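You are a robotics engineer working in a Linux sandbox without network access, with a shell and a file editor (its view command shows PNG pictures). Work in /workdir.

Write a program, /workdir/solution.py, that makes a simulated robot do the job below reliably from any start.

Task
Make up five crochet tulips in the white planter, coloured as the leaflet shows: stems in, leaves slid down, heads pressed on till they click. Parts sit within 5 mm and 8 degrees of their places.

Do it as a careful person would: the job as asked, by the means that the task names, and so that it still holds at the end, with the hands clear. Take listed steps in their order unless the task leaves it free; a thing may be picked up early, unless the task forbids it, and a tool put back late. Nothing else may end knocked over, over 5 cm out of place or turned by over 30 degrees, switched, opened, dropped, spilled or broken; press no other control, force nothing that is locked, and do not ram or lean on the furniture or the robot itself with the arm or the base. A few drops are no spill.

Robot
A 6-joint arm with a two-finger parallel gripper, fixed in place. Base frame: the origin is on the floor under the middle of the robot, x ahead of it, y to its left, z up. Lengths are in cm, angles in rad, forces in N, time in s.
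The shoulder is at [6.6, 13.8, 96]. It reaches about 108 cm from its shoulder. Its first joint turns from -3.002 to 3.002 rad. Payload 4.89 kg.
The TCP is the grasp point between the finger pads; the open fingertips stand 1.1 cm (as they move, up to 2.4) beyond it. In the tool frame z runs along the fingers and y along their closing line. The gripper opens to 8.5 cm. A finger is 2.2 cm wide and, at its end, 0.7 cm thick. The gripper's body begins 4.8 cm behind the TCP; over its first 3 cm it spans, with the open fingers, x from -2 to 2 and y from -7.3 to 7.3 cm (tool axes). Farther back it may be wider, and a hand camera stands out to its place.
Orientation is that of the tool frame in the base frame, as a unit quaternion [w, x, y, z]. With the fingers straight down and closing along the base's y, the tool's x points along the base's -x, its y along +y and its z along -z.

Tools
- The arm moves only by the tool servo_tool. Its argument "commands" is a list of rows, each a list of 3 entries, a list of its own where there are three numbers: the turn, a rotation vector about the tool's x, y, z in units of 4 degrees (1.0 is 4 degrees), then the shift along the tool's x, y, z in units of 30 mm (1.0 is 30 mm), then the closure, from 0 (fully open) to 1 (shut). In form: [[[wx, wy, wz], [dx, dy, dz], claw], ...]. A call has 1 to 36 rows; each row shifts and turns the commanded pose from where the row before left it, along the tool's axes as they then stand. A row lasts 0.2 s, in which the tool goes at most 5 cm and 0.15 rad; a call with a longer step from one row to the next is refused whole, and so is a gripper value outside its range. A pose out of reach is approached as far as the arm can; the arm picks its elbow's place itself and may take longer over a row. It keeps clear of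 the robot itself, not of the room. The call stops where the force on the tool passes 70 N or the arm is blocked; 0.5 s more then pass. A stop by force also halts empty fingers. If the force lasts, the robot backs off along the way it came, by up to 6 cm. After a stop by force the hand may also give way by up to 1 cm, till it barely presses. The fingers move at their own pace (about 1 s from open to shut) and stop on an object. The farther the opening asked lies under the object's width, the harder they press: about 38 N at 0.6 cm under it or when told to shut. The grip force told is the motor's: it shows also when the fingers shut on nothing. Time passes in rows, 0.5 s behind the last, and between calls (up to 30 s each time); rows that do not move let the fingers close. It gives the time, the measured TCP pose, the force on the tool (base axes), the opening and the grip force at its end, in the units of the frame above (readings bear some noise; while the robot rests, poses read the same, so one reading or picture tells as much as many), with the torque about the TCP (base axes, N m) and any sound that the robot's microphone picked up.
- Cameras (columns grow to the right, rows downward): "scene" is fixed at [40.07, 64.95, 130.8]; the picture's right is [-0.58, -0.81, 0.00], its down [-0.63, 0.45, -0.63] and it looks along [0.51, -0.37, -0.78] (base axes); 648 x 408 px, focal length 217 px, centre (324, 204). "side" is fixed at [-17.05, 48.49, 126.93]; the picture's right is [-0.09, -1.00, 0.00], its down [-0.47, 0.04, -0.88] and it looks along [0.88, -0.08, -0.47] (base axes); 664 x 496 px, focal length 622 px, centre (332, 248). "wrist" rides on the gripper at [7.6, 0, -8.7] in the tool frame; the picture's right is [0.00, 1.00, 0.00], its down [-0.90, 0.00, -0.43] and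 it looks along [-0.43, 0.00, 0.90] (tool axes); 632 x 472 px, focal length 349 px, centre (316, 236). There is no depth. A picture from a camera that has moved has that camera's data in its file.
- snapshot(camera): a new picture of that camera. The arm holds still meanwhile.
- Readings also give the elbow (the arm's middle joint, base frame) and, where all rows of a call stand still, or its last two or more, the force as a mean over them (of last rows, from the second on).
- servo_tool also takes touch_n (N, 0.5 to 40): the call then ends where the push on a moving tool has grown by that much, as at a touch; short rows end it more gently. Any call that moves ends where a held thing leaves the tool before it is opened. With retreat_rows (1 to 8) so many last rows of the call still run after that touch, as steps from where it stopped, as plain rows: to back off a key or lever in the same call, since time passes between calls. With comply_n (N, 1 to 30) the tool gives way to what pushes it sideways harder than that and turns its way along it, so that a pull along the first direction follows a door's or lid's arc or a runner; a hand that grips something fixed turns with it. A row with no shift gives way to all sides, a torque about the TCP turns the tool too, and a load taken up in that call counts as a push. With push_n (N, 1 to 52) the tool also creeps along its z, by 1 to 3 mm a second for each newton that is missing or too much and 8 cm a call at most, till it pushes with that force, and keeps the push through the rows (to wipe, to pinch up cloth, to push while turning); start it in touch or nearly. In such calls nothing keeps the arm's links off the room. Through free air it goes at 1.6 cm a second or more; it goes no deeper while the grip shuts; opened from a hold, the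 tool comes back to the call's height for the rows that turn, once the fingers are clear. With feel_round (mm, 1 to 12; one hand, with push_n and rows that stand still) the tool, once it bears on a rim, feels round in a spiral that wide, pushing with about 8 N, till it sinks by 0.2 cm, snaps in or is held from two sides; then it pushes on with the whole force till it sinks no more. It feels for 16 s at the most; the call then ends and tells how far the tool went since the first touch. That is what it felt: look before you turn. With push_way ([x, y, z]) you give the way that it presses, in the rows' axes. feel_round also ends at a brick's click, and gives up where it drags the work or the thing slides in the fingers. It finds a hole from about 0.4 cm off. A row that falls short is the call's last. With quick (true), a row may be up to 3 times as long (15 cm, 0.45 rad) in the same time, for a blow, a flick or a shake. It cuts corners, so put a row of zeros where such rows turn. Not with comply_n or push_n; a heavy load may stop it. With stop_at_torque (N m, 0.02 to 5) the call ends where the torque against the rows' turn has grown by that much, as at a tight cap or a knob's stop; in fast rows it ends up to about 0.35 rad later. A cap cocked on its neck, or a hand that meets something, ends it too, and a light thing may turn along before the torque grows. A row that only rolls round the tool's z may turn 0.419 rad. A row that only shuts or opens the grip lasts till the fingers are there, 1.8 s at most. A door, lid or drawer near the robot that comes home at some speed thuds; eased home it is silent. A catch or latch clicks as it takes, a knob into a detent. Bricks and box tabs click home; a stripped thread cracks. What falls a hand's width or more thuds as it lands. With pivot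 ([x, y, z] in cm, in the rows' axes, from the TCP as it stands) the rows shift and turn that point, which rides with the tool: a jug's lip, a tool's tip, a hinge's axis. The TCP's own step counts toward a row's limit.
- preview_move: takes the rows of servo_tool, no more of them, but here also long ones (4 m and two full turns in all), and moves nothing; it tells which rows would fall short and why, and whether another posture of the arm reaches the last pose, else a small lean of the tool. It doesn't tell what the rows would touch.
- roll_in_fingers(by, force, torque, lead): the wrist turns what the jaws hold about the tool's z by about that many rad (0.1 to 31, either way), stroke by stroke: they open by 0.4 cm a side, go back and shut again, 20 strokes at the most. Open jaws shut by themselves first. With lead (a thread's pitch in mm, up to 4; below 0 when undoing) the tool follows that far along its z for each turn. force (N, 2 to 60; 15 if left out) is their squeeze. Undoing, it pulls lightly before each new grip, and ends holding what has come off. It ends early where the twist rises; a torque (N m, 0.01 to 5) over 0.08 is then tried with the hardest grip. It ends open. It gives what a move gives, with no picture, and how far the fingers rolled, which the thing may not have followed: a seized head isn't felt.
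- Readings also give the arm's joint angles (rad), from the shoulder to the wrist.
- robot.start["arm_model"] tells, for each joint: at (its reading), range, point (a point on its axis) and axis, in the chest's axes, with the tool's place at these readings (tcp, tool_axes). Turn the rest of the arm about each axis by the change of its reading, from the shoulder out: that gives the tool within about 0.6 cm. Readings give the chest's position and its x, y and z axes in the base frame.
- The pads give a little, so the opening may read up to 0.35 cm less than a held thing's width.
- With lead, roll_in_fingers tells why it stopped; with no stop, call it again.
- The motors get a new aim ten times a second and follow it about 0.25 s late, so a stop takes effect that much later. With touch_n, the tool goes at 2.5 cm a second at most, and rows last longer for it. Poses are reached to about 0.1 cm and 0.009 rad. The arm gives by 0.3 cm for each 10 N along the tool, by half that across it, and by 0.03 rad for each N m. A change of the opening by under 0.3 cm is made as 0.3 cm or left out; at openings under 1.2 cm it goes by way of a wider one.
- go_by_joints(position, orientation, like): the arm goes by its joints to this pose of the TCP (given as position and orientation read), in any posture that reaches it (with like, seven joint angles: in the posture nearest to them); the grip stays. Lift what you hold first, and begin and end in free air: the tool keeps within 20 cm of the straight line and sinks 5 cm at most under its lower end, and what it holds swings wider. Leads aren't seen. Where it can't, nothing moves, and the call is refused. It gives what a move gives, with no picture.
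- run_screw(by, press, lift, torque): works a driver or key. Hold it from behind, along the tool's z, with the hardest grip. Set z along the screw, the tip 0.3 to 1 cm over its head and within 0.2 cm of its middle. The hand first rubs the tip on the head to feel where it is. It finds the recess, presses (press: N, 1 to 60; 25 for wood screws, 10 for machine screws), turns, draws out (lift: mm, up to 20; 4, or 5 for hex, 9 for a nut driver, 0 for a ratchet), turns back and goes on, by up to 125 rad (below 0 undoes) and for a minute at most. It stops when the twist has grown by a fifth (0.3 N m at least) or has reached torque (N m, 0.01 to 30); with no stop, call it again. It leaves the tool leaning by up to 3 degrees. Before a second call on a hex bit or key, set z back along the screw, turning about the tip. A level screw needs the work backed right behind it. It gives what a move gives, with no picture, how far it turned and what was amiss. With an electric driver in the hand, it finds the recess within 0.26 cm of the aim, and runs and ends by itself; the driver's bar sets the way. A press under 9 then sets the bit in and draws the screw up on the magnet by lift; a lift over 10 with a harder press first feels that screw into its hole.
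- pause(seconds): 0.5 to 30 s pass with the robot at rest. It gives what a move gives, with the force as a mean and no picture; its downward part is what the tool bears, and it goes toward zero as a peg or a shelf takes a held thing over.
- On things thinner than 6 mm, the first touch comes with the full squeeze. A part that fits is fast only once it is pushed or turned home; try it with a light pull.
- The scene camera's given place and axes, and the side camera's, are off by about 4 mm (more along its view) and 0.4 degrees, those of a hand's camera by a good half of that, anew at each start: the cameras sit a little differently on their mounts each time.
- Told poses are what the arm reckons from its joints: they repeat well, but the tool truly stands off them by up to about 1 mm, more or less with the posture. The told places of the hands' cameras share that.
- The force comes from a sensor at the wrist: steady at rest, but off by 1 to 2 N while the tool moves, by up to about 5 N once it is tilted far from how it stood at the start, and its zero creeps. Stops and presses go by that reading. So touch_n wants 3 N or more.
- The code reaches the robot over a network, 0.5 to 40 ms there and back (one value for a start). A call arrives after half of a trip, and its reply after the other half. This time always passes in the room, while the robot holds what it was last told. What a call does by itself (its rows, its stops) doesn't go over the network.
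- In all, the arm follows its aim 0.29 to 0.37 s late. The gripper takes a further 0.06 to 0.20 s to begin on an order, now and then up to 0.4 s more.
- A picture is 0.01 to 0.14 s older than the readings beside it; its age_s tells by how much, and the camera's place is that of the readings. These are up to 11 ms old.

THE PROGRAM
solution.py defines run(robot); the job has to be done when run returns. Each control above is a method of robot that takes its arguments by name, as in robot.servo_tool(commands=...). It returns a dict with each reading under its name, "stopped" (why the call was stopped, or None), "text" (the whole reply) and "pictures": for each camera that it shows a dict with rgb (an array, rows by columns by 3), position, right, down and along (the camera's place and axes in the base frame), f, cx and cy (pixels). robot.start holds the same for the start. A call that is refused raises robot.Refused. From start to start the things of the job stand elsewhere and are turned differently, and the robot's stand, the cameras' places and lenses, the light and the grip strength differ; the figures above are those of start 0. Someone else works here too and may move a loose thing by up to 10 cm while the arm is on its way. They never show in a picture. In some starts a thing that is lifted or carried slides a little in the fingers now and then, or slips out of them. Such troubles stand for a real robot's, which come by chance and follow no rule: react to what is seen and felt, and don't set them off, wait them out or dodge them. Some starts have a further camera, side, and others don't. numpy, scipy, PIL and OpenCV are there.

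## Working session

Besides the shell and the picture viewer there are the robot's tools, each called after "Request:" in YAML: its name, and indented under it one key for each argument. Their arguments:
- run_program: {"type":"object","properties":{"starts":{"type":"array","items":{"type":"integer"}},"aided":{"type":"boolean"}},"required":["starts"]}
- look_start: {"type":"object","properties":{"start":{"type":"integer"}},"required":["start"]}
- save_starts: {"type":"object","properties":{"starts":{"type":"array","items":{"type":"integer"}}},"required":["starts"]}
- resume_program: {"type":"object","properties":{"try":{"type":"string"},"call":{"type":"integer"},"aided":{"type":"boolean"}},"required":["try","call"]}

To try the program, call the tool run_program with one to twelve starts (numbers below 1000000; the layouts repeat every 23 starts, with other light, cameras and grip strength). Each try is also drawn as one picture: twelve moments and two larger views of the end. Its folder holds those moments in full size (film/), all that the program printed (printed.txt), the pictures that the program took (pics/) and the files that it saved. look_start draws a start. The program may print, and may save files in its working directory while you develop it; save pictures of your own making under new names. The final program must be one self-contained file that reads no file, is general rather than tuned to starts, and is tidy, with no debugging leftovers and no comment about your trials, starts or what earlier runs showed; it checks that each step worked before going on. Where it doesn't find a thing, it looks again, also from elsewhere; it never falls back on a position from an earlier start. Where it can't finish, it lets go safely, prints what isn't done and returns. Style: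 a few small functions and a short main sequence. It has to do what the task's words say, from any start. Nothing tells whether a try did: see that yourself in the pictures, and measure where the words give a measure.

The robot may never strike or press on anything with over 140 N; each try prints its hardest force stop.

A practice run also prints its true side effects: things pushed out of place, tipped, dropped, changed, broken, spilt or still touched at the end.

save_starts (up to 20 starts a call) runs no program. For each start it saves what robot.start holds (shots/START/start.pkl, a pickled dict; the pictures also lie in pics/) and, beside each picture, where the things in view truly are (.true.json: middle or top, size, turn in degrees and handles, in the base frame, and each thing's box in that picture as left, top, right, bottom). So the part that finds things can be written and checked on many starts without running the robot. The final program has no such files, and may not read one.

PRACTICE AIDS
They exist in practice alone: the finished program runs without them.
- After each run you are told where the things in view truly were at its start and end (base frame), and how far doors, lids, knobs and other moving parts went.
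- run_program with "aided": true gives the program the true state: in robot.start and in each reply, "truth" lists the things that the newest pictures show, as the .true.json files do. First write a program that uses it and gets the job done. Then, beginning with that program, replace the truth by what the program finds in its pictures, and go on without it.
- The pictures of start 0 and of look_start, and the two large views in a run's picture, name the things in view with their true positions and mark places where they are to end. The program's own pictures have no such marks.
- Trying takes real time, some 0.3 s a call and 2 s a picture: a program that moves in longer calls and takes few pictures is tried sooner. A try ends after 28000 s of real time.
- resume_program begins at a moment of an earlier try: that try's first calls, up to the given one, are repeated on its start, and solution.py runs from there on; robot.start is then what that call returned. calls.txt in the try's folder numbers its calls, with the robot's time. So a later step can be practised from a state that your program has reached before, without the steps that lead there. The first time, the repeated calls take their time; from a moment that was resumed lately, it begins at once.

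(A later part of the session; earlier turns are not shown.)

Request:
run_program:
  starts: [0,1,2,3,4,6,7,8,10]

```text
start 0: the program ran to its end; ended at 43 s after 22 calls; force stops 0; side effects: none; picture: runs/012_start0/film.png
truly, at the start (base frame, cm): white planter middle [67.2, 45.3, 76.7], turned -45.0 degrees; tulip stem middle [47.3, 61.4, 81.5], turned -135.0 degrees; leaf pair middle [72.3, 49.5, 78.1], turned -50.0 degrees; tulip stem middle [51.0, 57.7, 81.5], turned -135.0 degrees; leaf pair middle [60.0, 32.1, 79.5], turned -178.0 degrees; tulip stem middle [51.0, 65.1, 81.5], turned -135.0 degrees; leaf pair middle [80.9, 33.8, 78.1], turned -128.0 degrees; tulip stem middle [54.7, 61.4, 81.5], turned -135.0 degrees; leaf pair middle [83.4, 26.9, 78.1], turned -31.0 degrees; tulip stem middle [56.5, 66.9, 81.5], turned -135.0 degrees; leaf pair middle [80.8, 21.7, 78.1], turned 131.0 degrees; pink tulip head middle [36.7, 60.5, 75.8], turned 78.0 degrees; yellow tulip head middle [55.9, 48.1, 75.8], turned 13.0 degrees; red tulip head middle [45.3, 68.7, 75.8], turned 129.0 degrees; yellow tulip head middle [37.8, 49.9, 75.8], turned -100.0 degrees; pink tulip head middle [43.6, 43.1, 75.8], turned 62.0 degrees
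truly, at the end (base frame, cm): white planter middle [67.2, 45.3, 76.7], turned -45.0 degrees; tulip stem middle [47.3, 61.4, 81.5], turned -135.0 degrees; leaf pair middle [72.3, 49.5, 78.1], turned -50.0 degrees; tulip stem middle [51.0, 57.7, 81.5], turned -135.0 degrees; leaf pair middle [60.0, 32.1, 79.5], turned -178.0 degrees; tulip stem middle [51.0, 65.1, 81.5], turned -135.0 degrees; leaf pair middle [80.9, 33.8, 78.1], turned -128.0 degrees; tulip stem middle [54.7, 61.4, 81.5], turned -135.0 degrees; leaf pair middle [83.4, 26.9, 78.1], turned -31.0 degrees; tulip stem middle [56.5, 66.9, 81.5], turned -135.0 degrees; leaf pair middle [80.8, 21.7, 78.1], turned 131.0 degrees; pink tulip head middle [36.7, 60.5, 75.8], turned 78.0 degrees; yellow tulip head middle [55.9, 48.1, 75.8], turned 13.0 degrees; red tulip head middle [45.3, 68.7, 75.8], turned 129.0 degrees; yellow tulip head middle [37.8, 49.9, 75.8], turned -100.0 degrees; pink tulip head middle [43.6, 43.1, 75.8], turned 62.0 degrees
1 10 [67.19 45.24 73.94] [ 0.09 -0.12  0.23] [4.33 0.36 2.72]

start 1: the program ran to its end; ended at 55 s after 30 calls; force stops 0; side effects: none; picture: runs/012_start1/film.png
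truly, at the start (base frame, cm): white planter middle [69.5, -60.5, 76.7], turned -90.0 degrees; tulip stem middle [65.6, -32.8, 81.5], turned 177.0 degrees; leaf pair middle [55.4, -62.2, 79.5], turned 2.0 degrees; tulip stem middle [65.3, -38.0, 81.5], turned 177.0 degrees; leaf pair middle [61.9, -71.0, 76.1], turned -51.0 degrees; tulip stem middle [70.8, -33.1, 81.5], turned 177.0 degrees; leaf pair middle [57.8, -84.1, 79.5], turned -74.0 degrees; tulip stem middle [70.5, -38.3, 81.5], turned 177.0 degrees; leaf pair middle [51.0, -83.3, 78.1], turned 140.0 degrees; tulip stem middle [75.8, -36.0, 81.5], turned 177.0 degrees; leaf pair middle [67.3, -83.4, 78.1], turned 56.0 degrees; pink tulip head middle [53.3, -26.8, 75.8], turned 163.0 degrees; yellow tulip head middle [62.6, -25.2, 75.8], turned 115.0 degrees; red tulip head middle [77.3, -58.1, 75.8], turned 7.0 degrees; yellow tulip head middle [56.6, -47.1, 77.2], turned 154.0 degrees; pink tulip head middle [51.4, -35.5, 75.8], turned 126.0 degrees
truly, at the end (base frame, cm): white planter middle [69.5, -60.5, 76.7], turned -90.0 degrees; tulip stem middle [65.6, -32.8, 81.5], turned 177.0 degrees; leaf pair middle [55.4, -62.2, 79.5], turned 2.0 degrees; tulip stem middle [65.3, -38.0, 81.5], turned 177.0 degrees; leaf pair middle [61.9, -71.0, 76.1], turned -51.0 degrees; tulip stem middle [70.8, -33.1, 81.5], turned 177.0 degrees; leaf pair middle [57.8, -84.1, 79.5], turned -74.0 degrees; tulip stem middle [70.5, -38.3, 81.5], turned 177.0 degrees; leaf pair middle [51.0, -83.3, 78.1], turned 140.0 degrees; tulip stem middle [75.8, -36.0, 81.5], turned 177.0 degrees; leaf pair middle [67.3, -83.4, 78.1], turned 56.0 degrees; pink tulip head middle [53.3, -26.8, 75.8], turned 163.0 degrees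; yellow tulip head middle [62.6, -25.2, 75.8], turned 115.0 degrees; red tulip head middle [77.3, -58.1, 75.8], turned 7.0 degrees; yellow tulip head middle [56.6, -47.1, 77.2], turned 154.0 degrees; pink tulip head middle [51.4, -35.5, 75.8], turned 126.0 degrees
5 10 [ 69.46 -60.6   73.91] [-0.2   0.17  0.44] [ 2.58  2.5  -0.53]

start 2: the program ran to its end; ended at 48 s after 22 calls; force stops 0; side effects: none; picture: runs/012_start2/film.png
truly, at the start (base frame, cm): white planter middle [49.5, -70.5, 76.7], turned -90.0 degrees; tulip stem middle [48.6, -46.2, 81.5], turned 178.0 degrees; leaf pair middle [34.6, -97.8, 78.1], turned 72.0 degrees; tulip stem middle [48.5, -51.4, 81.5], turned 178.0 degrees; leaf pair middle [57.5, -67.7, 78.1], turned 71.0 degrees; tulip stem middle [53.8, -46.3, 81.5], turned 178.0 degrees; leaf pair middle [37.4, -84.8, 79.5], turned 3.0 degrees; tulip stem middle [53.7, -51.5, 81.5], turned 178.0 degrees; leaf pair middle [41.8, -75.5, 78.1], turned 107.0 degrees; tulip stem middle [59.0, -49.1, 81.5], turned 178.0 degrees; leaf pair middle [51.7, -88.0, 78.1], turned -1.0 degrees; pink tulip head middle [31.1, -48.0, 75.8], turned 138.0 degrees; yellow tulip head middle [38.3, -61.9, 77.2], turned 11.0 degrees; red tulip head middle [34.7, -37.4, 75.8], turned -153.0 degrees; yellow tulip head middle [31.8, -56.6, 75.9], turned 178.0 degrees; pink tulip head middle [43.3, -39.8, 75.8], turned -21.0 degrees
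truly, at the end (base frame, cm): white planter middle [49.5, -70.5, 76.7], turned -90.0 degrees; tulip stem middle [48.6, -46.2, 81.5], turned 178.0 degrees; leaf pair middle [34.6, -97.8, 78.1], turned 72.0 degrees; tulip stem middle [48.5, -51.4, 81.5], turned 178.0 degrees; leaf pair middle [57.5, -67.7, 78.1], turned 71.0 degrees; tulip stem middle [53.8, -46.3, 81.5], turned 178.0 degrees; leaf pair middle [37.4, -84.8, 79.5], turned 3.0 degrees; tulip stem middle [53.7, -51.5, 81.5], turned 178.0 degrees; leaf pair middle [41.8, -75.5, 78.1], turned 107.0 degrees; tulip stem middle [59.0, -49.1, 81.5], turned 178.0 degrees; leaf pair middle [51.7, -88.0, 78.1], turned -1.0 degrees; pink tulip head middle [31.1, -48.0, 75.8], turned 138.0 degrees; yellow tulip head middle [38.3, -61.9, 77.2], turned 11.0 degrees; red tulip head middle [34.7, -37.4, 75.8], turned -153.0 degrees; yellow tulip head middle [31.8, -56.6, 75.9], turned 178.0 degrees; pink tulip head middle [43.3, -39.8, 75.8], turned -21.0 degrees
1 10 [ 49.5  -70.51  73.9 ] [-0.04  0.16 -0.01] [ 1.2  -1.8  -0.44]

start 3: the program ran to its end; ended at 47 s after 22 calls; force stops 0; side effects: none; picture: runs/012_start3/film.png
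truly, at the start (base frame, cm): white planter middle [58.9, -62.8, 76.7], turned -90.0 degrees; tulip stem middle [57.6, -35.6, 81.5], turned 174.0 degrees; leaf pair middle [44.9, -62.7, 79.5], turned 13.0 degrees; tulip stem middle [57.0, -40.8, 81.5], turned 174.0 degrees; leaf pair middle [45.5, -72.5, 79.5], turned -143.0 degrees; tulip stem middle [62.8, -36.2, 81.5], turned 174.0 degrees; leaf pair middle [58.9, -82.8, 78.1], turned 98.0 degrees; tulip stem middle [62.2, -41.4, 81.5], turned 174.0 degrees; leaf pair middle [46.7, -80.6, 79.5], turned 76.0 degrees; tulip stem middle [67.6, -39.3, 81.5], turned 174.0 degrees; leaf pair middle [50.8, -86.7, 78.1], turned -164.0 degrees; pink tulip head middle [47.2, -36.5, 77.1], turned -90.0 degrees; yellow tulip head middle [47.2, -27.8, 75.8], turned 59.0 degrees; red tulip head middle [52.7, -27.9, 75.8], turned 94.0 degrees; yellow tulip head middle [67.8, -57.3, 75.8], turned 125.0 degrees; pink tulip head middle [42.4, -49.6, 75.8], turned 135.0 degrees
truly, at the end (base frame, cm): white planter middle [58.9, -62.8, 76.7], turned -90.0 degrees; tulip stem middle [57.6, -35.6, 81.5], turned 174.0 degrees; leaf pair middle [44.9, -62.7, 79.5], turned 13.0 degrees; tulip stem middle [57.0, -40.8, 81.5], turned 174.0 degrees; leaf pair middle [45.5, -72.5, 79.5], turned -143.0 degrees; tulip stem middle [62.8, -36.2, 81.5], turned 174.0 degrees; leaf pair middle [58.9, -82.8, 78.1], turned 98.0 degrees; tulip stem middle [62.2, -41.4, 81.5], turned 174.0 degrees; leaf pair middle [46.7, -80.6, 79.5], turned 76.0 degrees; tulip stem middle [67.6, -39.3, 81.5], turned 174.0 degrees; leaf pair middle [50.8, -86.7, 78.1], turned -164.0 degrees; pink tulip head middle [47.2, -36.5, 77.1], turned -90.0 degrees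; yellow tulip head middle [47.2, -27.8, 75.8], turned 59.0 degrees; red tulip head middle [52.7, -27.9, 75.8], turned 94.0 degrees; yellow tulip head middle [67.8, -57.3, 75.8], turned 125.0 degrees; pink tulip head middle [42.4, -49.6, 75.8], turned 135.0 degrees
1 10 [ 58.88 -62.82  73.95] [ 0.04 -0.02  0.43] [ 1.33 -1.5   1.38]

start 4: the program ran to its end; ended at 42 s after 22 calls; force stops 0; side effects: none; picture: runs/012_start4/film.png
truly, at the start (base frame, cm): white planter middle [74.0, 39.2, 76.7], turned -42.0 degrees; tulip stem middle [55.0, 55.4, 81.5], turned -139.0 degrees; leaf pair middle [70.9, 28.5, 79.5], turned 19.0 degrees; tulip stem middle [58.4, 51.5, 81.5], turned -139.0 degrees; leaf pair middle [88.5, 27.6, 78.1], turned 59.0 degrees; tulip stem middle [58.9, 58.8, 81.5], turned -139.0 degrees; leaf pair middle [85.3, 12.9, 78.1], turned -135.0 degrees; tulip stem middle [62.3, 54.9, 81.5], turned -139.0 degrees; leaf pair middle [81.2, 15.3, 79.5], turned -139.0 degrees; tulip stem middle [64.5, 60.3, 81.5], turned -139.0 degrees; leaf pair middle [81.1, 4.3, 78.1], turned -85.0 degrees; pink tulip head middle [51.3, 37.1, 75.8], turned 139.0 degrees; yellow tulip head middle [75.9, 48.8, 75.8], turned -55.0 degrees; red tulip head middle [39.2, 53.7, 75.8], turned -159.0 degrees; yellow tulip head middle [48.0, 50.4, 77.1], turned -154.0 degrees; pink tulip head middle [52.1, 63.8, 75.8], turned -33.0 degrees
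truly, at the end (base frame, cm): white planter middle [74.0, 39.2, 76.7], turned -42.0 degrees; tulip stem middle [55.0, 55.4, 81.5], turned -139.0 degrees; leaf pair middle [70.9, 28.5, 79.5], turned 19.0 degrees; tulip stem middle [58.4, 51.5, 81.5], turned -139.0 degrees; leaf pair middle [88.5, 27.6, 78.1], turned 59.0 degrees; tulip stem middle [58.9, 58.8, 81.5], turned -139.0 degrees; leaf pair middle [85.3, 12.9, 78.1], turned -135.0 degrees; tulip stem middle [62.3, 54.9, 81.5], turned -139.0 degrees; leaf pair middle [81.2, 15.3, 79.5], turned -139.0 degrees; tulip stem middle [64.5, 60.3, 81.5], turned -139.0 degrees; leaf pair middle [81.1, 4.3, 78.1], turned -85.0 degrees; pink tulip head middle [51.3, 37.1, 75.8], turned 139.0 degrees; yellow tulip head middle [75.9, 48.8, 75.8], turned -55.0 degrees; red tulip head middle [39.2, 53.7, 75.8], turned -159.0 degrees; yellow tulip head middle [48.0, 50.4, 77.1], turned -154.0 degrees; pink tulip head middle [52.1, 63.8, 75.8], turned -33.0 degrees
1 10 [74.01 39.12 73.93] [-0.02  0.11  0.15] [ 1.11  2.22 -4.12]

start 6: the program ran to its end; ended at 51 s after 24 calls; force stops 0; side effects: none; picture: runs/012_start6/film.png
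truly, at the start (base frame, cm): white planter middle [54.5, -60.5, 76.7], turned -90.0 degrees; tulip stem middle [50.8, -35.9, 81.5], turned -180.0 degrees; leaf pair middle [56.8, -78.0, 78.1], turned -4.0 degrees; tulip stem middle [50.8, -41.1, 81.5], turned -180.0 degrees; leaf pair middle [35.1, -76.1, 76.0], turned -164.0 degrees; tulip stem middle [56.0, -35.9, 81.5], turned -180.0 degrees; leaf pair middle [64.9, -59.1, 78.1], turned 127.0 degrees; tulip stem middle [56.0, -41.1, 81.5], turned 180.0 degrees; leaf pair middle [49.7, -87.7, 78.1], turned -33.0 degrees; tulip stem middle [61.2, -38.5, 81.5], turned -180.0 degrees; leaf pair middle [34.7, -83.9, 75.2], turned -97.0 degrees; pink tulip head middle [42.6, -25.6, 75.8], turned -104.0 degrees; yellow tulip head middle [40.6, -47.2, 77.2], turned -27.0 degrees; red tulip head middle [47.3, -24.7, 75.8], turned 50.0 degrees; yellow tulip head middle [62.6, -51.1, 75.8], turned 105.0 degrees; pink tulip head middle [36.9, -40.6, 75.8], turned -107.0 degrees
truly, at the end (base frame, cm): white planter middle [54.5, -60.5, 76.7], turned -90.0 degrees; tulip stem middle [50.8, -35.9, 81.5], turned -180.0 degrees; leaf pair middle [56.8, -78.0, 78.1], turned -4.0 degrees; tulip stem middle [50.8, -41.1, 81.5], turned -180.0 degrees; leaf pair middle [35.1, -76.1, 76.0], turned -164.0 degrees; tulip stem middle [56.0, -35.9, 81.5], turned -180.0 degrees; leaf pair middle [64.9, -59.1, 78.1], turned 127.0 degrees; tulip stem middle [56.0, -41.1, 81.5], turned 180.0 degrees; leaf pair middle [49.7, -87.7, 78.1], turned -33.0 degrees; tulip stem middle [61.2, -38.5, 81.5], turned -180.0 degrees; leaf pair middle [34.7, -83.9, 75.2], turned -97.0 degrees; pink tulip head middle [42.6, -25.6, 75.8], turned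 -104.0 degrees; yellow tulip head middle [40.6, -47.2, 77.2], turned -27.0 degrees; red tulip head middle [47.3, -24.7, 75.8], turned 50.0 degrees; yellow tulip head middle [62.6, -51.1, 75.8], turned 105.0 degrees; pink tulip head middle [36.9, -40.6, 75.8], turned -107.0 degrees
2 10 [ 54.5  -60.56  73.93] [0.33 0.15 0.44] [ 1.14 -3.23  0.42]

start 7: the program ran to its end; ended at 47 s after 22 calls; force stops 0; side effects: none; picture: runs/012_start7/film.png
truly, at the start (base frame, cm): white planter middle [64.5, -55.5, 76.7], turned -90.0 degrees; tulip stem middle [60.2, -27.6, 81.5], turned -175.0 degrees; leaf pair middle [51.5, -56.6, 79.5], turned 168.0 degrees; tulip stem middle [60.6, -32.8, 81.5], turned -175.0 degrees; leaf pair middle [61.6, -80.4, 78.1], turned -23.0 degrees; tulip stem middle [65.4, -27.2, 81.5], turned -175.0 degrees; leaf pair middle [47.1, -64.3, 78.1], turned 11.0 degrees; tulip stem middle [65.8, -32.4, 81.5], turned -175.0 degrees; leaf pair middle [50.3, -73.5, 79.5], turned -7.0 degrees; tulip stem middle [70.8, -29.4, 81.5], turned -175.0 degrees; leaf pair middle [47.0, -78.8, 79.5], turned 20.0 degrees; pink tulip head middle [51.8, -21.2, 75.8], turned 15.0 degrees; yellow tulip head middle [72.9, -53.4, 75.8], turned 70.0 degrees; red tulip head middle [46.6, -37.8, 75.8], turned 143.0 degrees; yellow tulip head middle [72.4, -61.2, 75.8], turned -97.0 degrees; pink tulip head middle [73.4, -46.9, 75.8], turned 110.0 degrees
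truly, at the end (base frame, cm): white planter middle [64.5, -55.5, 76.7], turned -90.0 degrees; tulip stem middle [60.2, -27.6, 81.5], turned -175.0 degrees; leaf pair middle [51.5, -56.6, 79.5], turned 168.0 degrees; tulip stem middle [60.6, -32.8, 81.5], turned -175.0 degrees; leaf pair middle [61.6, -80.4, 78.1], turned -23.0 degrees; tulip stem middle [65.4, -27.2, 81.5], turned -175.0 degrees; leaf pair middle [47.1, -64.3, 78.1], turned 11.0 degrees; tulip stem middle [65.8, -32.4, 81.5], turned -175.0 degrees; leaf pair middle [50.3, -73.5, 79.5], turned -7.0 degrees; tulip stem middle [70.8, -29.4, 81.5], turned -175.0 degrees; leaf pair middle [47.0, -78.8, 79.5], turned 20.0 degrees; pink tulip head middle [51.8, -21.2, 75.8], turned 15.0 degrees; yellow tulip head middle [72.9, -53.4, 75.8], turned 70.0 degrees; red tulip head middle [46.6, -37.8, 75.8], turned 143.0 degrees; yellow tulip head middle [72.4, -61.2, 75.8], turned -97.0 degrees; pink tulip head middle [73.4, -46.9, 75.8], turned 110.0 degrees
1 10 [ 64.51 -55.55  73.97] [ 0.13 -0.02  0.03] [-5.75 -3.45  0.2 ]

start 8: the program ran to its end; ended at 48 s after 22 calls; force stops 0; side effects: none; picture: runs/012_start8/film.png
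truly, at the start (base frame, cm): white planter middle [59.7, -64.0, 76.7], turned -93.0 degrees; tulip stem middle [50.8, -35.9, 81.5], turned -180.0 degrees; leaf pair middle [42.0, -66.0, 79.5], turned 3.0 degrees; tulip stem middle [50.8, -41.1, 81.5], turned -180.0 degrees; leaf pair middle [44.6, -70.9, 79.5], turned 3.0 degrees; tulip stem middle [56.0, -35.9, 81.5], turned -180.0 degrees; leaf pair middle [49.0, -76.9, 78.1], turned -4.0 degrees; tulip stem middle [56.0, -41.1, 81.5], turned 180.0 degrees; leaf pair middle [45.2, -81.2, 79.5], turned 3.0 degrees; tulip stem middle [61.2, -38.5, 81.5], turned -180.0 degrees; leaf pair middle [40.4, -89.6, 78.1], turned 48.0 degrees; pink tulip head middle [48.1, -29.4, 75.8], turned 73.0 degrees; yellow tulip head middle [48.2, -53.7, 75.8], turned -104.0 degrees; red tulip head middle [41.5, -26.7, 75.8], turned -98.0 degrees; yellow tulip head middle [50.9, -46.9, 75.8], turned -95.0 degrees; pink tulip head middle [38.1, -43.9, 77.2], turned 78.0 degrees
truly, at the end (base frame, cm): white planter middle [59.7, -64.0, 76.7], turned -93.0 degrees; tulip stem middle [50.8, -35.9, 81.5], turned -180.0 degrees; leaf pair middle [42.0, -66.0, 79.5], turned 3.0 degrees; tulip stem middle [50.8, -41.1, 81.5], turned -180.0 degrees; leaf pair middle [44.6, -70.9, 79.5], turned 3.0 degrees; tulip stem middle [56.0, -35.9, 81.5], turned -180.0 degrees; leaf pair middle [49.0, -76.9, 78.1], turned -4.0 degrees; tulip stem middle [56.0, -41.1, 81.5], turned 180.0 degrees; leaf pair middle [45.2, -81.2, 79.5], turned 3.0 degrees; tulip stem middle [61.2, -38.5, 81.5], turned -180.0 degrees; leaf pair middle [40.4, -89.6, 78.1], turned 48.0 degrees; pink tulip head middle [48.1, -29.4, 75.8], turned 73.0 degrees; yellow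 tulip head middle [48.2, -53.7, 75.8], turned -104.0 degrees; red tulip head middle [41.5, -26.7, 75.8], turned -98.0 degrees; yellow tulip head middle [50.9, -46.9, 75.8], turned -95.0 degrees; pink tulip head middle [38.1, -43.9, 77.2], turned 78.0 degrees
1 10 [ 59.69 -63.98  73.93] [-0.08 -0.16  0.53] [-1.37 -1.41 -1.96]

start 10: the program ran to its end; ended at 48 s after 22 calls; force stops 0; side effects: none; picture: runs/012_start10/film.png
truly, at the start (base frame, cm): white planter middle [58.5, -55.9, 76.7], turned -89.0 degrees; tulip stem middle [59.2, -31.1, 81.5], turned 175.0 degrees; leaf pair middle [43.1, -49.9, 75.8], turned -2.0 degrees; tulip stem middle [58.7, -36.3, 81.5], turned 175.0 degrees; leaf pair middle [48.4, -83.4, 78.1], turned 179.0 degrees; tulip stem middle [64.4, -31.6, 81.5], turned 175.0 degrees; leaf pair middle [66.3, -58.6, 78.1], turned 80.0 degrees; tulip stem middle [63.9, -36.8, 81.5], turned 175.0 degrees; leaf pair middle [45.2, -63.7, 79.5], turned -44.0 degrees; tulip stem middle [69.3, -34.7, 81.5], turned 175.0 degrees; leaf pair middle [55.4, -74.5, 78.1], turned -21.0 degrees; pink tulip head middle [41.0, -31.4, 75.8], turned -24.0 degrees; yellow tulip head middle [59.4, -23.9, 75.8], turned 177.0 degrees; red tulip head middle [43.6, -20.0, 75.8], turned -148.0 degrees; yellow tulip head middle [49.3, -41.7, 77.2], turned 145.0 degrees; pink tulip head middle [69.4, -49.6, 75.8], turned -35.0 degrees
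truly, at the end (base frame, cm): white planter middle [58.5, -55.9, 76.7], turned -89.0 degrees; tulip stem middle [59.2, -31.1, 81.5], turned 175.0 degrees; leaf pair middle [43.1, -49.9, 75.8], turned -2.0 degrees; tulip stem middle [58.7, -36.3, 81.5], turned 175.0 degrees; leaf pair middle [48.4, -83.4, 78.1], turned 179.0 degrees; tulip stem middle [64.4, -31.6, 81.5], turned 175.0 degrees; leaf pair middle [66.3, -58.6, 78.1], turned 80.0 degrees; tulip stem middle [63.9, -36.8, 81.5], turned 175.0 degrees; leaf pair middle [45.2, -63.7, 79.5], turned -44.0 degrees; tulip stem middle [69.3, -34.7, 81.5], turned 175.0 degrees; leaf pair middle [55.4, -74.5, 78.1], turned -21.0 degrees; pink tulip head middle [41.0, -31.4, 75.8], turned -24.0 degrees; yellow tulip head middle [59.4, -23.9, 75.8], turned 177.0 degrees; red tulip head middle [43.6, -20.0, 75.8], turned -148.0 degrees; yellow tulip head middle [49.3, -41.7, 77.2], turned 145.0 degrees; pink tulip head middle [69.4, -49.6, 75.8], turned -35.0 degrees
1 10 [ 58.48 -55.83  73.96] [-0.24 -0.   -0.65] [0.44 1.72 4.13]
```

Request:
run_program:
  starts: [11,12,13,15,17,19,20,21,22]

```text
start 11: the program ran to its end; ended at 50 s after 25 calls; force stops 0; side effects: none; picture: runs/013_start11/film.png
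truly, at the start (base frame, cm): white planter middle [50.1, -58.6, 76.7], turned -91.0 degrees; tulip stem middle [45.7, -31.7, 81.5], turned 176.0 degrees; leaf pair middle [31.5, -34.8, 78.1], turned 99.0 degrees; tulip stem middle [45.4, -36.9, 81.5], turned 176.0 degrees; leaf pair middle [57.4, -58.1, 78.1], turned -100.0 degrees; tulip stem middle [50.9, -32.1, 81.5], turned 176.0 degrees; leaf pair middle [31.1, -48.2, 78.1], turned -82.0 degrees; tulip stem middle [50.6, -37.3, 81.5], turned 176.0 degrees; leaf pair middle [35.4, -76.1, 79.5], turned -5.0 degrees; tulip stem middle [55.9, -35.1, 81.5], turned 176.0 degrees; leaf pair middle [40.4, -66.1, 78.1], turned -112.0 degrees; pink tulip head middle [35.9, -27.2, 77.2], turned 136.0 degrees; yellow tulip head middle [48.3, -76.5, 75.8], turned -155.0 degrees; red tulip head middle [42.7, -24.9, 75.8], turned 87.0 degrees; yellow tulip head middle [44.7, -51.2, 75.8], turned -16.0 degrees; pink tulip head middle [37.5, -44.4, 77.8], turned 180.0 degrees
truly, at the end (base frame, cm): white planter middle [50.1, -58.6, 76.7], turned -91.0 degrees; tulip stem middle [45.7, -31.7, 81.5], turned 176.0 degrees; leaf pair middle [31.5, -34.8, 78.1], turned 99.0 degrees; tulip stem middle [45.4, -36.9, 81.5], turned 176.0 degrees; leaf pair middle [57.4, -58.1, 78.1], turned -100.0 degrees; tulip stem middle [50.9, -32.1, 81.5], turned 176.0 degrees; leaf pair middle [31.1, -48.2, 78.1], turned -82.0 degrees; tulip stem middle [50.6, -37.3, 81.5], turned 176.0 degrees; leaf pair middle [35.4, -76.1, 79.5], turned -5.0 degrees; tulip stem middle [55.9, -35.1, 81.5], turned 176.0 degrees; leaf pair middle [40.4, -66.1, 78.1], turned -112.0 degrees; pink tulip head middle [35.9, -27.2, 77.2], turned 136.0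 degrees; yellow tulip head middle [48.3, -76.5, 75.8], turned -155.0 degrees; red tulip head middle [42.7, -24.9, 75.8], turned 87.0 degrees; yellow tulip head middle [44.7, -51.2, 75.8], turned -16.0 degrees; pink tulip head middle [37.5, -44.4, 77.8], turned 180.0 degrees
2 10 [ 50.09 -58.61  73.93] [ 0.1  -0.07  0.27] [-3.5   0.83  1.78]

start 12: the program ran to its end; ended at 49 s after 22 calls; force stops 0; side effects: none; picture: runs/013_start12/film.png
truly, at the start (base frame, cm): white planter middle [49.3, -71.5, 76.7], turned -93.0 degrees; tulip stem middle [47.5, -46.6, 81.5], turned 172.0 degrees; leaf pair middle [36.1, -73.2, 79.5], turned 0.0 degrees; tulip stem middle [46.8, -51.8, 81.5], turned 172.0 degrees; leaf pair middle [36.1, -78.4, 79.5], turned 0.0 degrees; tulip stem middle [52.6, -47.3, 81.5], turned 172.0 degrees; leaf pair middle [50.1, -89.3, 78.1], turned 167.0 degrees; tulip stem middle [51.9, -52.5, 81.5], turned 172.0 degrees; leaf pair middle [31.3, -85.3, 78.1], turned 43.0 degrees; tulip stem middle [57.4, -50.6, 81.5], turned 172.0 degrees; leaf pair middle [39.9, -96.8, 78.1], turned -131.0 degrees; pink tulip head middle [38.2, -39.1, 75.8], turned 152.0 degrees; yellow tulip head middle [47.6, -38.9, 75.8], turned -157.0 degrees; red tulip head middle [31.4, -58.2, 75.8], turned 87.0 degrees; yellow tulip head middle [58.3, -62.5, 75.8], turned 101.0 degrees; pink tulip head middle [38.5, -47.2, 77.2], turned 117.0 degrees
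truly, at the end (base frame, cm): white planter middle [49.3, -71.5, 76.7], turned -93.0 degrees; tulip stem middle [47.5, -46.6, 81.5], turned 172.0 degrees; leaf pair middle [36.1, -73.2, 79.5], turned 0.0 degrees; tulip stem middle [46.8, -51.8, 81.5], turned 172.0 degrees; leaf pair middle [36.1, -78.4, 79.5], turned 0.0 degrees; tulip stem middle [52.6, -47.3, 81.5], turned 172.0 degrees; leaf pair middle [50.1, -89.3, 78.1], turned 167.0 degrees; tulip stem middle [51.9, -52.5, 81.5], turned 172.0 degrees; leaf pair middle [31.3, -85.3, 78.1], turned 43.0 degrees; tulip stem middle [57.4, -50.6, 81.5], turned 172.0 degrees; leaf pair middle [39.9, -96.8, 78.1], turned -131.0 degrees; pink tulip head middle [38.2, -39.1, 75.8], turned 152.0 degrees; yellow tulip head middle [47.6, -38.9, 75.8], turned -157.0 degrees; red tulip head middle [31.4, -58.2, 75.8], turned 87.0 degrees; yellow tulip head middle [58.3, -62.5, 75.8], turned 101.0 degrees; pink tulip head middle [38.5, -47.2, 77.2], turned 117.0 degrees
1 10 [ 49.14 -71.65  73.95] [ 0.1  -0.04  0.24] [-1.53  1.86 -6.4 ]

start 13: the program ran to its end; ended at 55 s after 24 calls; force stops 0; side effects: none; picture: runs/013_start13/film.png
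truly, at the start (base frame, cm): white planter middle [61.3, -69.6, 76.7], turned -91.0 degrees; tulip stem middle [58.0, -46.2, 81.5], turned 178.0 degrees; leaf pair middle [41.4, -59.2, 78.1], turned 93.0 degrees; tulip stem middle [57.9, -51.4, 81.5], turned 178.0 degrees; leaf pair middle [59.9, -87.0, 78.1], turned 170.0 degrees; tulip stem middle [63.2, -46.3, 81.5], turned 178.0 degrees; leaf pair middle [69.5, -67.2, 78.1], turned 100.0 degrees; tulip stem middle [63.1, -51.5, 81.5], turned 178.0 degrees; leaf pair middle [52.2, -72.1, 76.1], turned 20.0 degrees; tulip stem middle [68.4, -49.1, 81.5], turned 178.0 degrees; leaf pair middle [50.1, -80.0, 78.1], turned -115.0 degrees; pink tulip head middle [51.0, -32.2, 75.8], turned 12.0 degrees; yellow tulip head middle [42.0, -43.9, 75.8], turned -101.0 degrees; red tulip head middle [59.6, -31.5, 75.8], turned -128.0 degrees; yellow tulip head middle [44.3, -32.9, 75.8], turned 1.0 degrees; pink tulip head middle [47.5, -49.9, 77.2], turned -27.0 degrees
truly, at the end (base frame, cm): white planter middle [61.3, -69.6, 76.7], turned -91.0 degrees; tulip stem middle [58.0, -46.2, 81.5], turned 178.0 degrees; leaf pair middle [41.4, -59.2, 78.1], turned 93.0 degrees; tulip stem middle [57.9, -51.4, 81.5], turned 178.0 degrees; leaf pair middle [59.9, -87.0, 78.1], turned 170.0 degrees; tulip stem middle [63.2, -46.3, 81.5], turned 178.0 degrees; leaf pair middle [69.5, -67.2, 78.1], turned 100.0 degrees; tulip stem middle [63.1, -51.5, 81.5], turned 178.0 degrees; leaf pair middle [52.2, -72.1, 76.1], turned 20.0 degrees; tulip stem middle [68.4, -49.1, 81.5], turned 178.0 degrees; leaf pair middle [50.1, -80.0, 78.1], turned -115.0 degrees; pink tulip head middle [51.0, -32.2, 75.8], turned 12.0 degrees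; yellow tulip head middle [42.0, -43.9, 75.8], turned -101.0 degrees; red tulip head middle [59.6, -31.5, 75.8], turned -128.0 degrees; yellow tulip head middle [44.3, -32.9, 75.8], turned 1.0 degrees; pink tulip head middle [47.5, -49.9, 77.2], turned -27.0 degrees
2 10 [ 61.31 -69.51  73.88] [ 0.11 -0.36 -0.04] [ 1.37 -1.02 -5.68]

start 15: the program ran to its end; ended at 49 s after 24 calls; force stops 0; side effects: none; picture: runs/013_start15/film.png
truly, at the start (base frame, cm): white planter middle [64.5, -60.5, 76.7], turned -90.0 degrees; tulip stem middle [60.8, -35.9, 81.5], turned -180.0 degrees; leaf pair middle [46.4, -49.2, 78.1], turned 72.0 degrees; tulip stem middle [60.8, -41.1, 81.5], turned -180.0 degrees; leaf pair middle [57.9, -69.8, 78.1], turned 88.0 degrees; tulip stem middle [66.0, -35.9, 81.5], turned -180.0 degrees; leaf pair middle [71.1, -66.5, 78.1], turned -80.0 degrees; tulip stem middle [66.0, -41.1, 81.5], turned 180.0 degrees; leaf pair middle [45.6, -73.4, 75.2], turned 76.0 degrees; tulip stem middle [71.2, -38.5, 81.5], turned -180.0 degrees; leaf pair middle [59.7, -81.3, 78.1], turned -134.0 degrees; pink tulip head middle [50.8, -29.8, 76.2], turned 90.0 degrees; yellow tulip head middle [52.5, -54.6, 77.8], turned -180.0 degrees; red tulip head middle [56.6, -29.0, 75.8], turned 160.0 degrees; yellow tulip head middle [67.8, -28.6, 75.8], turned -85.0 degrees; pink tulip head middle [77.0, -34.0, 75.8], turned -179.0 degrees
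truly, at the end (base frame, cm): white planter middle [64.5, -60.5, 76.7], turned -90.0 degrees; tulip stem middle [60.8, -35.9, 81.5], turned -180.0 degrees; leaf pair middle [46.4, -49.2, 78.1], turned 72.0 degrees; tulip stem middle [60.8, -41.1, 81.5], turned -180.0 degrees; leaf pair middle [57.9, -69.8, 78.1], turned 88.0 degrees; tulip stem middle [66.0, -35.9, 81.5], turned -180.0 degrees; leaf pair middle [71.1, -66.5, 78.1], turned -80.0 degrees; tulip stem middle [66.0, -41.1, 81.5], turned 180.0 degrees; leaf pair middle [45.6, -73.4, 75.2], turned 76.0 degrees; tulip stem middle [71.2, -38.5, 81.5], turned -180.0 degrees; leaf pair middle [59.7, -81.3, 78.1], turned -134.0 degrees; pink tulip head middle [50.8, -29.8, 76.2], turned 90.0 degrees; yellow tulip head middle [52.5, -54.6, 77.8], turned -180.0 degrees; red tulip head middle [56.6, -29.0, 75.8], turned 160.0 degrees; yellow tulip head middle [67.8, -28.6, 75.8], turned -85.0 degrees; pink tulip head middle [77.0, -34.0, 75.8], turned -179.0 degrees
2 10 [ 64.49 -60.5   73.95] [-0.11  0.02  0.19] [-1.08 -0.1  -4.01]

start 17: the program ran to its end; ended at 50 s after 22 calls; force stops 0; side effects: none; picture: runs/013_start17/film.png
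truly, at the start (base frame, cm): white planter middle [60.1, -63.7, 76.7], turned -92.0 degrees; tulip stem middle [56.7, -33.7, 81.5], turned 157.0 degrees; leaf pair middle [68.3, -57.1, 78.1], turned -69.0 degrees; tulip stem middle [54.7, -38.5, 81.5], turned 157.0 degrees; leaf pair middle [46.3, -69.1, 79.5], turned -3.0 degrees; tulip stem middle [61.5, -35.7, 81.5], turned 157.0 degrees; leaf pair middle [46.0, -74.3, 79.5], turned -3.0 degrees; tulip stem middle [59.5, -40.5, 81.5], turned 157.0 degrees; leaf pair middle [48.8, -63.3, 79.5], turned 125.0 degrees; tulip stem middle [65.3, -40.1, 81.5], turned 157.0 degrees; leaf pair middle [55.3, -87.1, 78.1], turned -20.0 degrees; pink tulip head middle [56.1, -25.0, 75.8], turned -32.0 degrees; yellow tulip head middle [47.5, -54.6, 77.8], turned 180.0 degrees; red tulip head middle [46.8, -29.2, 75.8], turned 162.0 degrees; yellow tulip head middle [41.8, -54.3, 75.8], turned -126.0 degrees; pink tulip head middle [70.4, -49.7, 75.8], turned -12.0 degrees
truly, at the end (base frame, cm): white planter middle [60.1, -63.7, 76.7], turned -92.0 degrees; tulip stem middle [56.7, -33.7, 81.5], turned 157.0 degrees; leaf pair middle [68.3, -57.1, 78.1], turned -69.0 degrees; tulip stem middle [54.7, -38.5, 81.5], turned 157.0 degrees; leaf pair middle [46.3, -69.1, 79.5], turned -3.0 degrees; tulip stem middle [61.5, -35.7, 81.5], turned 157.0 degrees; leaf pair middle [46.0, -74.3, 79.5], turned -3.0 degrees; tulip stem middle [59.5, -40.5, 81.5], turned 157.0 degrees; leaf pair middle [48.8, -63.3, 79.5], turned 125.0 degrees; tulip stem middle [65.3, -40.1, 81.5], turned 157.0 degrees; leaf pair middle [55.3, -87.1, 78.1], turned -20.0 degrees; pink tulip head middle [56.1, -25.0, 75.8], turned -32.0 degrees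; yellow tulip head middle [47.5, -54.6, 77.8], turned 180.0 degrees; red tulip head middle [46.8, -29.2, 75.8], turned 162.0 degrees; yellow tulip head middle [41.8, -54.3, 75.8], turned -126.0 degrees; pink tulip head middle [70.4, -49.7, 75.8], turned -12.0 degrees
1 10 [ 60.15 -63.69  73.94] [0.14 0.23 0.35] [-2.42 -0.56  0.36]

start 19: the program ran to its end; ended at 50 s after 24 calls; force stops 0; side effects: none; picture: runs/013_start19/film.png
truly, at the start (base frame, cm): white planter middle [54.5, -64.2, 76.7], turned -90.0 degrees; tulip stem middle [55.0, -41.0, 81.5], turned 180.0 degrees; leaf pair middle [42.5, -67.4, 79.5], turned 0.0 degrees; tulip stem middle [55.0, -46.2, 81.5], turned 180.0 degrees; leaf pair middle [37.6, -74.1, 78.1], turned 95.0 degrees; tulip stem middle [60.2, -41.1, 81.5], turned 180.0 degrees; leaf pair middle [52.0, -84.1, 78.1], turned -149.0 degrees; tulip stem middle [60.2, -46.3, 81.5], turned 180.0 degrees; leaf pair middle [42.5, -83.0, 79.5], turned 0.0 degrees; tulip stem middle [65.4, -43.7, 81.5], turned 180.0 degrees; leaf pair middle [41.5, -91.6, 78.1], turned -9.0 degrees; pink tulip head middle [48.7, -60.5, 75.8], turned 10.0 degrees; yellow tulip head middle [36.5, -49.8, 75.8], turned 26.0 degrees; red tulip head middle [52.6, -34.0, 75.8], turned 89.0 degrees; yellow tulip head middle [44.4, -33.2, 75.8], turned 58.0 degrees; pink tulip head middle [65.7, -55.5, 75.8], turned 137.0 degrees
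truly, at the end (base frame, cm): white planter middle [54.5, -64.2, 76.7], turned -90.0 degrees; tulip stem middle [55.0, -41.0, 81.5], turned 180.0 degrees; leaf pair middle [42.5, -67.4, 79.5], turned 0.0 degrees; tulip stem middle [55.0, -46.2, 81.5], turned 180.0 degrees; leaf pair middle [37.6, -74.1, 78.1], turned 95.0 degrees; tulip stem middle [60.2, -41.1, 81.5], turned 180.0 degrees; leaf pair middle [52.0, -84.1, 78.1], turned -149.0 degrees; tulip stem middle [60.2, -46.3, 81.5], turned 180.0 degrees; leaf pair middle [42.5, -83.0, 79.5], turned 0.0 degrees; tulip stem middle [65.4, -43.7, 81.5], turned 180.0 degrees; leaf pair middle [41.5, -91.6, 78.1], turned -9.0 degrees; pink tulip head middle [48.7, -60.5, 75.8], turned 10.0 degrees; yellow tulip head middle [36.5, -49.8, 75.8], turned 26.0 degrees; red tulip head middle [52.6, -34.0, 75.8], turned 89.0 degrees; yellow tulip head middle [44.4, -33.2, 75.8], turned 58.0 degrees; pink tulip head middle [65.7, -55.5, 75.8], turned 137.0 degrees
2 10 [ 54.49 -64.15  73.92] [ 0.07  0.06 -0.09] [-0.85  1.57 -1.51]

start 20: the program ran to its end; ended at 46 s after 22 calls; force stops 0; side effects: none; picture: runs/013_start20/film.png
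truly, at the start (base frame, cm): white planter middle [69.3, -60.3, 76.7], turned -88.0 degrees; tulip stem middle [64.5, -35.2, 81.5], turned 176.0 degrees; leaf pair middle [61.0, -65.8, 78.1], turned -88.0 degrees; tulip stem middle [64.1, -40.4, 81.5], turned 176.0 degrees; leaf pair middle [50.7, -70.1, 78.1], turned -90.0 degrees; tulip stem middle [69.6, -35.6, 81.5], turned 176.0 degrees; leaf pair middle [70.2, -81.1, 78.1], turned 133.0 degrees; tulip stem middle [69.2, -40.8, 81.5], turned 176.0 degrees; leaf pair middle [59.1, -75.8, 79.5], turned 15.0 degrees; tulip stem middle [74.6, -38.6, 81.5], turned 176.0 degrees; leaf pair middle [55.0, -87.5, 78.1], turned -120.0 degrees; pink tulip head middle [68.1, -26.0, 75.8], turned 124.0 degrees; yellow tulip head middle [51.4, -30.2, 75.8], turned -93.0 degrees; red tulip head middle [52.3, -54.5, 75.8], turned -153.0 degrees; yellow tulip head middle [63.4, -56.4, 75.7], turned 4.0 degrees; pink tulip head middle [79.9, -54.2, 75.8], turned -160.0 degrees
truly, at the end (base frame, cm): white planter middle [69.3, -60.3, 76.7], turned -88.0 degrees; tulip stem middle [64.5, -35.2, 81.5], turned 176.0 degrees; leaf pair middle [61.0, -65.8, 78.1], turned -88.0 degrees; tulip stem middle [64.1, -40.4, 81.5], turned 176.0 degrees; leaf pair middle [50.7, -70.1, 78.1], turned -90.0 degrees; tulip stem middle [69.6, -35.6, 81.5], turned 176.0 degrees; leaf pair middle [70.2, -81.1, 78.1], turned 133.0 degrees; tulip stem middle [69.2, -40.8, 81.5], turned 176.0 degrees; leaf pair middle [59.1, -75.8, 79.5], turned 15.0 degrees; tulip stem middle [74.6, -38.6, 81.5], turned 176.0 degrees; leaf pair middle [55.0, -87.5, 78.1], turned -120.0 degrees; pink tulip head middle [68.1, -26.0, 75.8], turned 124.0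 degrees; yellow tulip head middle [51.4, -30.2, 75.8], turned -93.0 degrees; red tulip head middle [52.3, -54.5, 75.8], turned -153.0 degrees; yellow tulip head middle [63.4, -56.4, 75.7], turned 4.0 degrees; pink tulip head middle [79.9, -54.2, 75.8], turned -160.0 degrees
1 10 [ 69.34 -60.3   73.95] [ 0.13  0.26 -0.23] [ 4.6  -4.41 -0.08]

start 21: the program crashed; ended at 48 s after 23 calls; force stops 0; side effects: none; picture: runs/013_start21/film.png
truly, at the start (base frame, cm): white planter middle [22.8, -71.3, 76.7], turned -134.0 degrees; tulip stem middle [39.0, -54.3, 81.5], turned 144.0 degrees; leaf pair middle [35.3, -73.6, 78.1], turned 31.0 degrees; tulip stem middle [35.9, -58.5, 81.5], turned 144.0 degrees; leaf pair middle [23.4, -84.6, 78.1], turned -134.0 degrees; tulip stem middle [43.2, -57.4, 81.5], turned 144.0 degrees; leaf pair middle [7.8, -85.9, 78.1], turned 44.0 degrees; tulip stem middle [40.1, -61.6, 81.5], turned 144.0 degrees; leaf pair middle [-0.3, -74.4, 78.1], turned -6.0 degrees; tulip stem middle [45.9, -62.5, 81.5], turned 144.0 degrees; leaf pair middle [-8.5, -80.8, 78.1], turned 73.0 degrees; pink tulip head middle [14.9, -58.9, 75.8], turned -175.0 degrees; yellow tulip head middle [32.5, -81.6, 75.8], turned -83.0 degrees; red tulip head middle [47.1, -49.1, 75.8], turned -116.0 degrees; yellow tulip head middle [43.0, -44.0, 75.8], turned 94.0 degrees; pink tulip head middle [27.5, -43.7, 75.8], turned -77.0 degrees
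truly, at the end (base frame, cm): white planter middle [22.8, -71.3, 76.7], turned -134.0 degrees; tulip stem middle [39.0, -54.3, 81.5], turned 144.0 degrees; leaf pair middle [35.3, -73.6, 78.1], turned 31.0 degrees; tulip stem middle [35.9, -58.5, 81.5], turned 144.0 degrees; leaf pair middle [23.4, -84.6, 78.1], turned -134.0 degrees; tulip stem middle [43.2, -57.4, 81.5], turned 144.0 degrees; leaf pair middle [7.8, -85.9, 78.1], turned 44.0 degrees; tulip stem middle [40.1, -61.6, 81.5], turned 144.0 degrees; leaf pair middle [-0.3, -74.4, 78.1], turned -6.0 degrees; tulip stem middle [45.9, -62.5, 81.5], turned 144.0 degrees; leaf pair middle [-8.5, -80.8, 78.1], turned 73.0 degrees; pink tulip head middle [14.9, -58.9, 75.8], turned -175.0 degrees; yellow tulip head middle [32.5, -81.6, 75.8], turned -83.0 degrees; red tulip head middle [47.1, -49.1, 75.8], turned -116.0 degrees; yellow tulip head middle [43.0, -44.0, 75.8], turned 94.0 degrees; pink tulip head middle [27.5, -43.7, 75.8], turned -77.0 degrees
Traceback (most recent call last):
  File "solution.py", line 1025, in run
    views=survey(hand,bench); pl=calibrate(views,pl); print(n,len(views),place(pl),place(hand.lens.mount),rotvec(hand.lens.mount)*1000)
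  File "solution.py", line 1015, in survey
    views.append(hand.look_at(target, eye, bench.solids(), roll))
                 ~~~~~~~~~~~~^^^^^^^^^^^^^^^^^^^^^^^^^^^^^^^^^^^
  File "solution.py", line 976, in look_at
    self.travel(poses[cost.argmin()], solids)
    ~~~~~~~~~~~^^^^^^^^^^^^^^^^^^^^^^^^^^^^^^
  File "solution.py", line 958, in travel
    raise Trouble("the arm was held up on its way")
<run_path>.Trouble: the arm was held up on its way

start 22: the program ran to its end; ended at 47 s after 22 calls; force stops 0; side effects: none; picture: runs/013_start22/film.png
truly, at the start (base frame, cm): white planter middle [69.5, -60.5, 76.7], turned -90.0 degrees; tulip stem middle [65.8, -35.9, 81.5], turned 180.0 degrees; leaf pair middle [59.9, -87.3, 78.1], turned 171.0 degrees; tulip stem middle [65.8, -41.1, 81.5], turned 180.0 degrees; leaf pair middle [63.2, -58.1, 78.1], turned -88.0 degrees; tulip stem middle [71.0, -35.9, 81.5], turned 180.0 degrees; leaf pair middle [69.2, -83.6, 78.1], turned -162.0 degrees; tulip stem middle [71.0, -41.1, 81.5], turned 180.0 degrees; leaf pair middle [50.3, -77.4, 75.2], turned -82.0 degrees; tulip stem middle [76.2, -38.5, 81.5], turned 180.0 degrees; leaf pair middle [57.5, -83.2, 79.5], turned 0.0 degrees; pink tulip head middle [66.0, -25.8, 75.8], turned 22.0 degrees; yellow tulip head middle [50.7, -51.9, 75.8], turned 130.0 degrees; red tulip head middle [76.2, -29.3, 75.8], turned 124.0 degrees; yellow tulip head middle [77.2, -57.0, 75.8], turned -80.0 degrees; pink tulip head middle [78.8, -49.1, 75.8], turned 11.0 degrees
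truly, at the end (base frame, cm): white planter middle [69.5, -60.5, 76.7], turned -90.0 degrees; tulip stem middle [65.8, -35.9, 81.5], turned 180.0 degrees; leaf pair middle [59.9, -87.3, 78.1], turned 171.0 degrees; tulip stem middle [65.8, -41.1, 81.5], turned 180.0 degrees; leaf pair middle [63.2, -58.1, 78.1], turned -88.0 degrees; tulip stem middle [71.0, -35.9, 81.5], turned 180.0 degrees; leaf pair middle [69.2, -83.6, 78.1], turned -162.0 degrees; tulip stem middle [71.0, -41.1, 81.5], turned 180.0 degrees; leaf pair middle [50.3, -77.4, 75.2], turned -82.0 degrees; tulip stem middle [76.2, -38.5, 81.5], turned 180.0 degrees; leaf pair middle [57.5, -83.2, 79.5], turned 0.0 degrees; pink tulip head middle [66.0, -25.8, 75.8], turned 22.0 degrees; yellow tulip head middle [50.7, -51.9, 75.8], turned 130.0 degrees; red tulip head middle [76.2, -29.3, 75.8], turned 124.0 degrees; yellow tulip head middle [77.2, -57.0, 75.8], turned -80.0 degrees; pink tulip head middle [78.8, -49.1, 75.8], turned 11.0 degrees
1 10 [ 69.46 -60.52  73.89] [ 0.08  0.22 -0.38] [ 1.75 -5.59  1.18]
```

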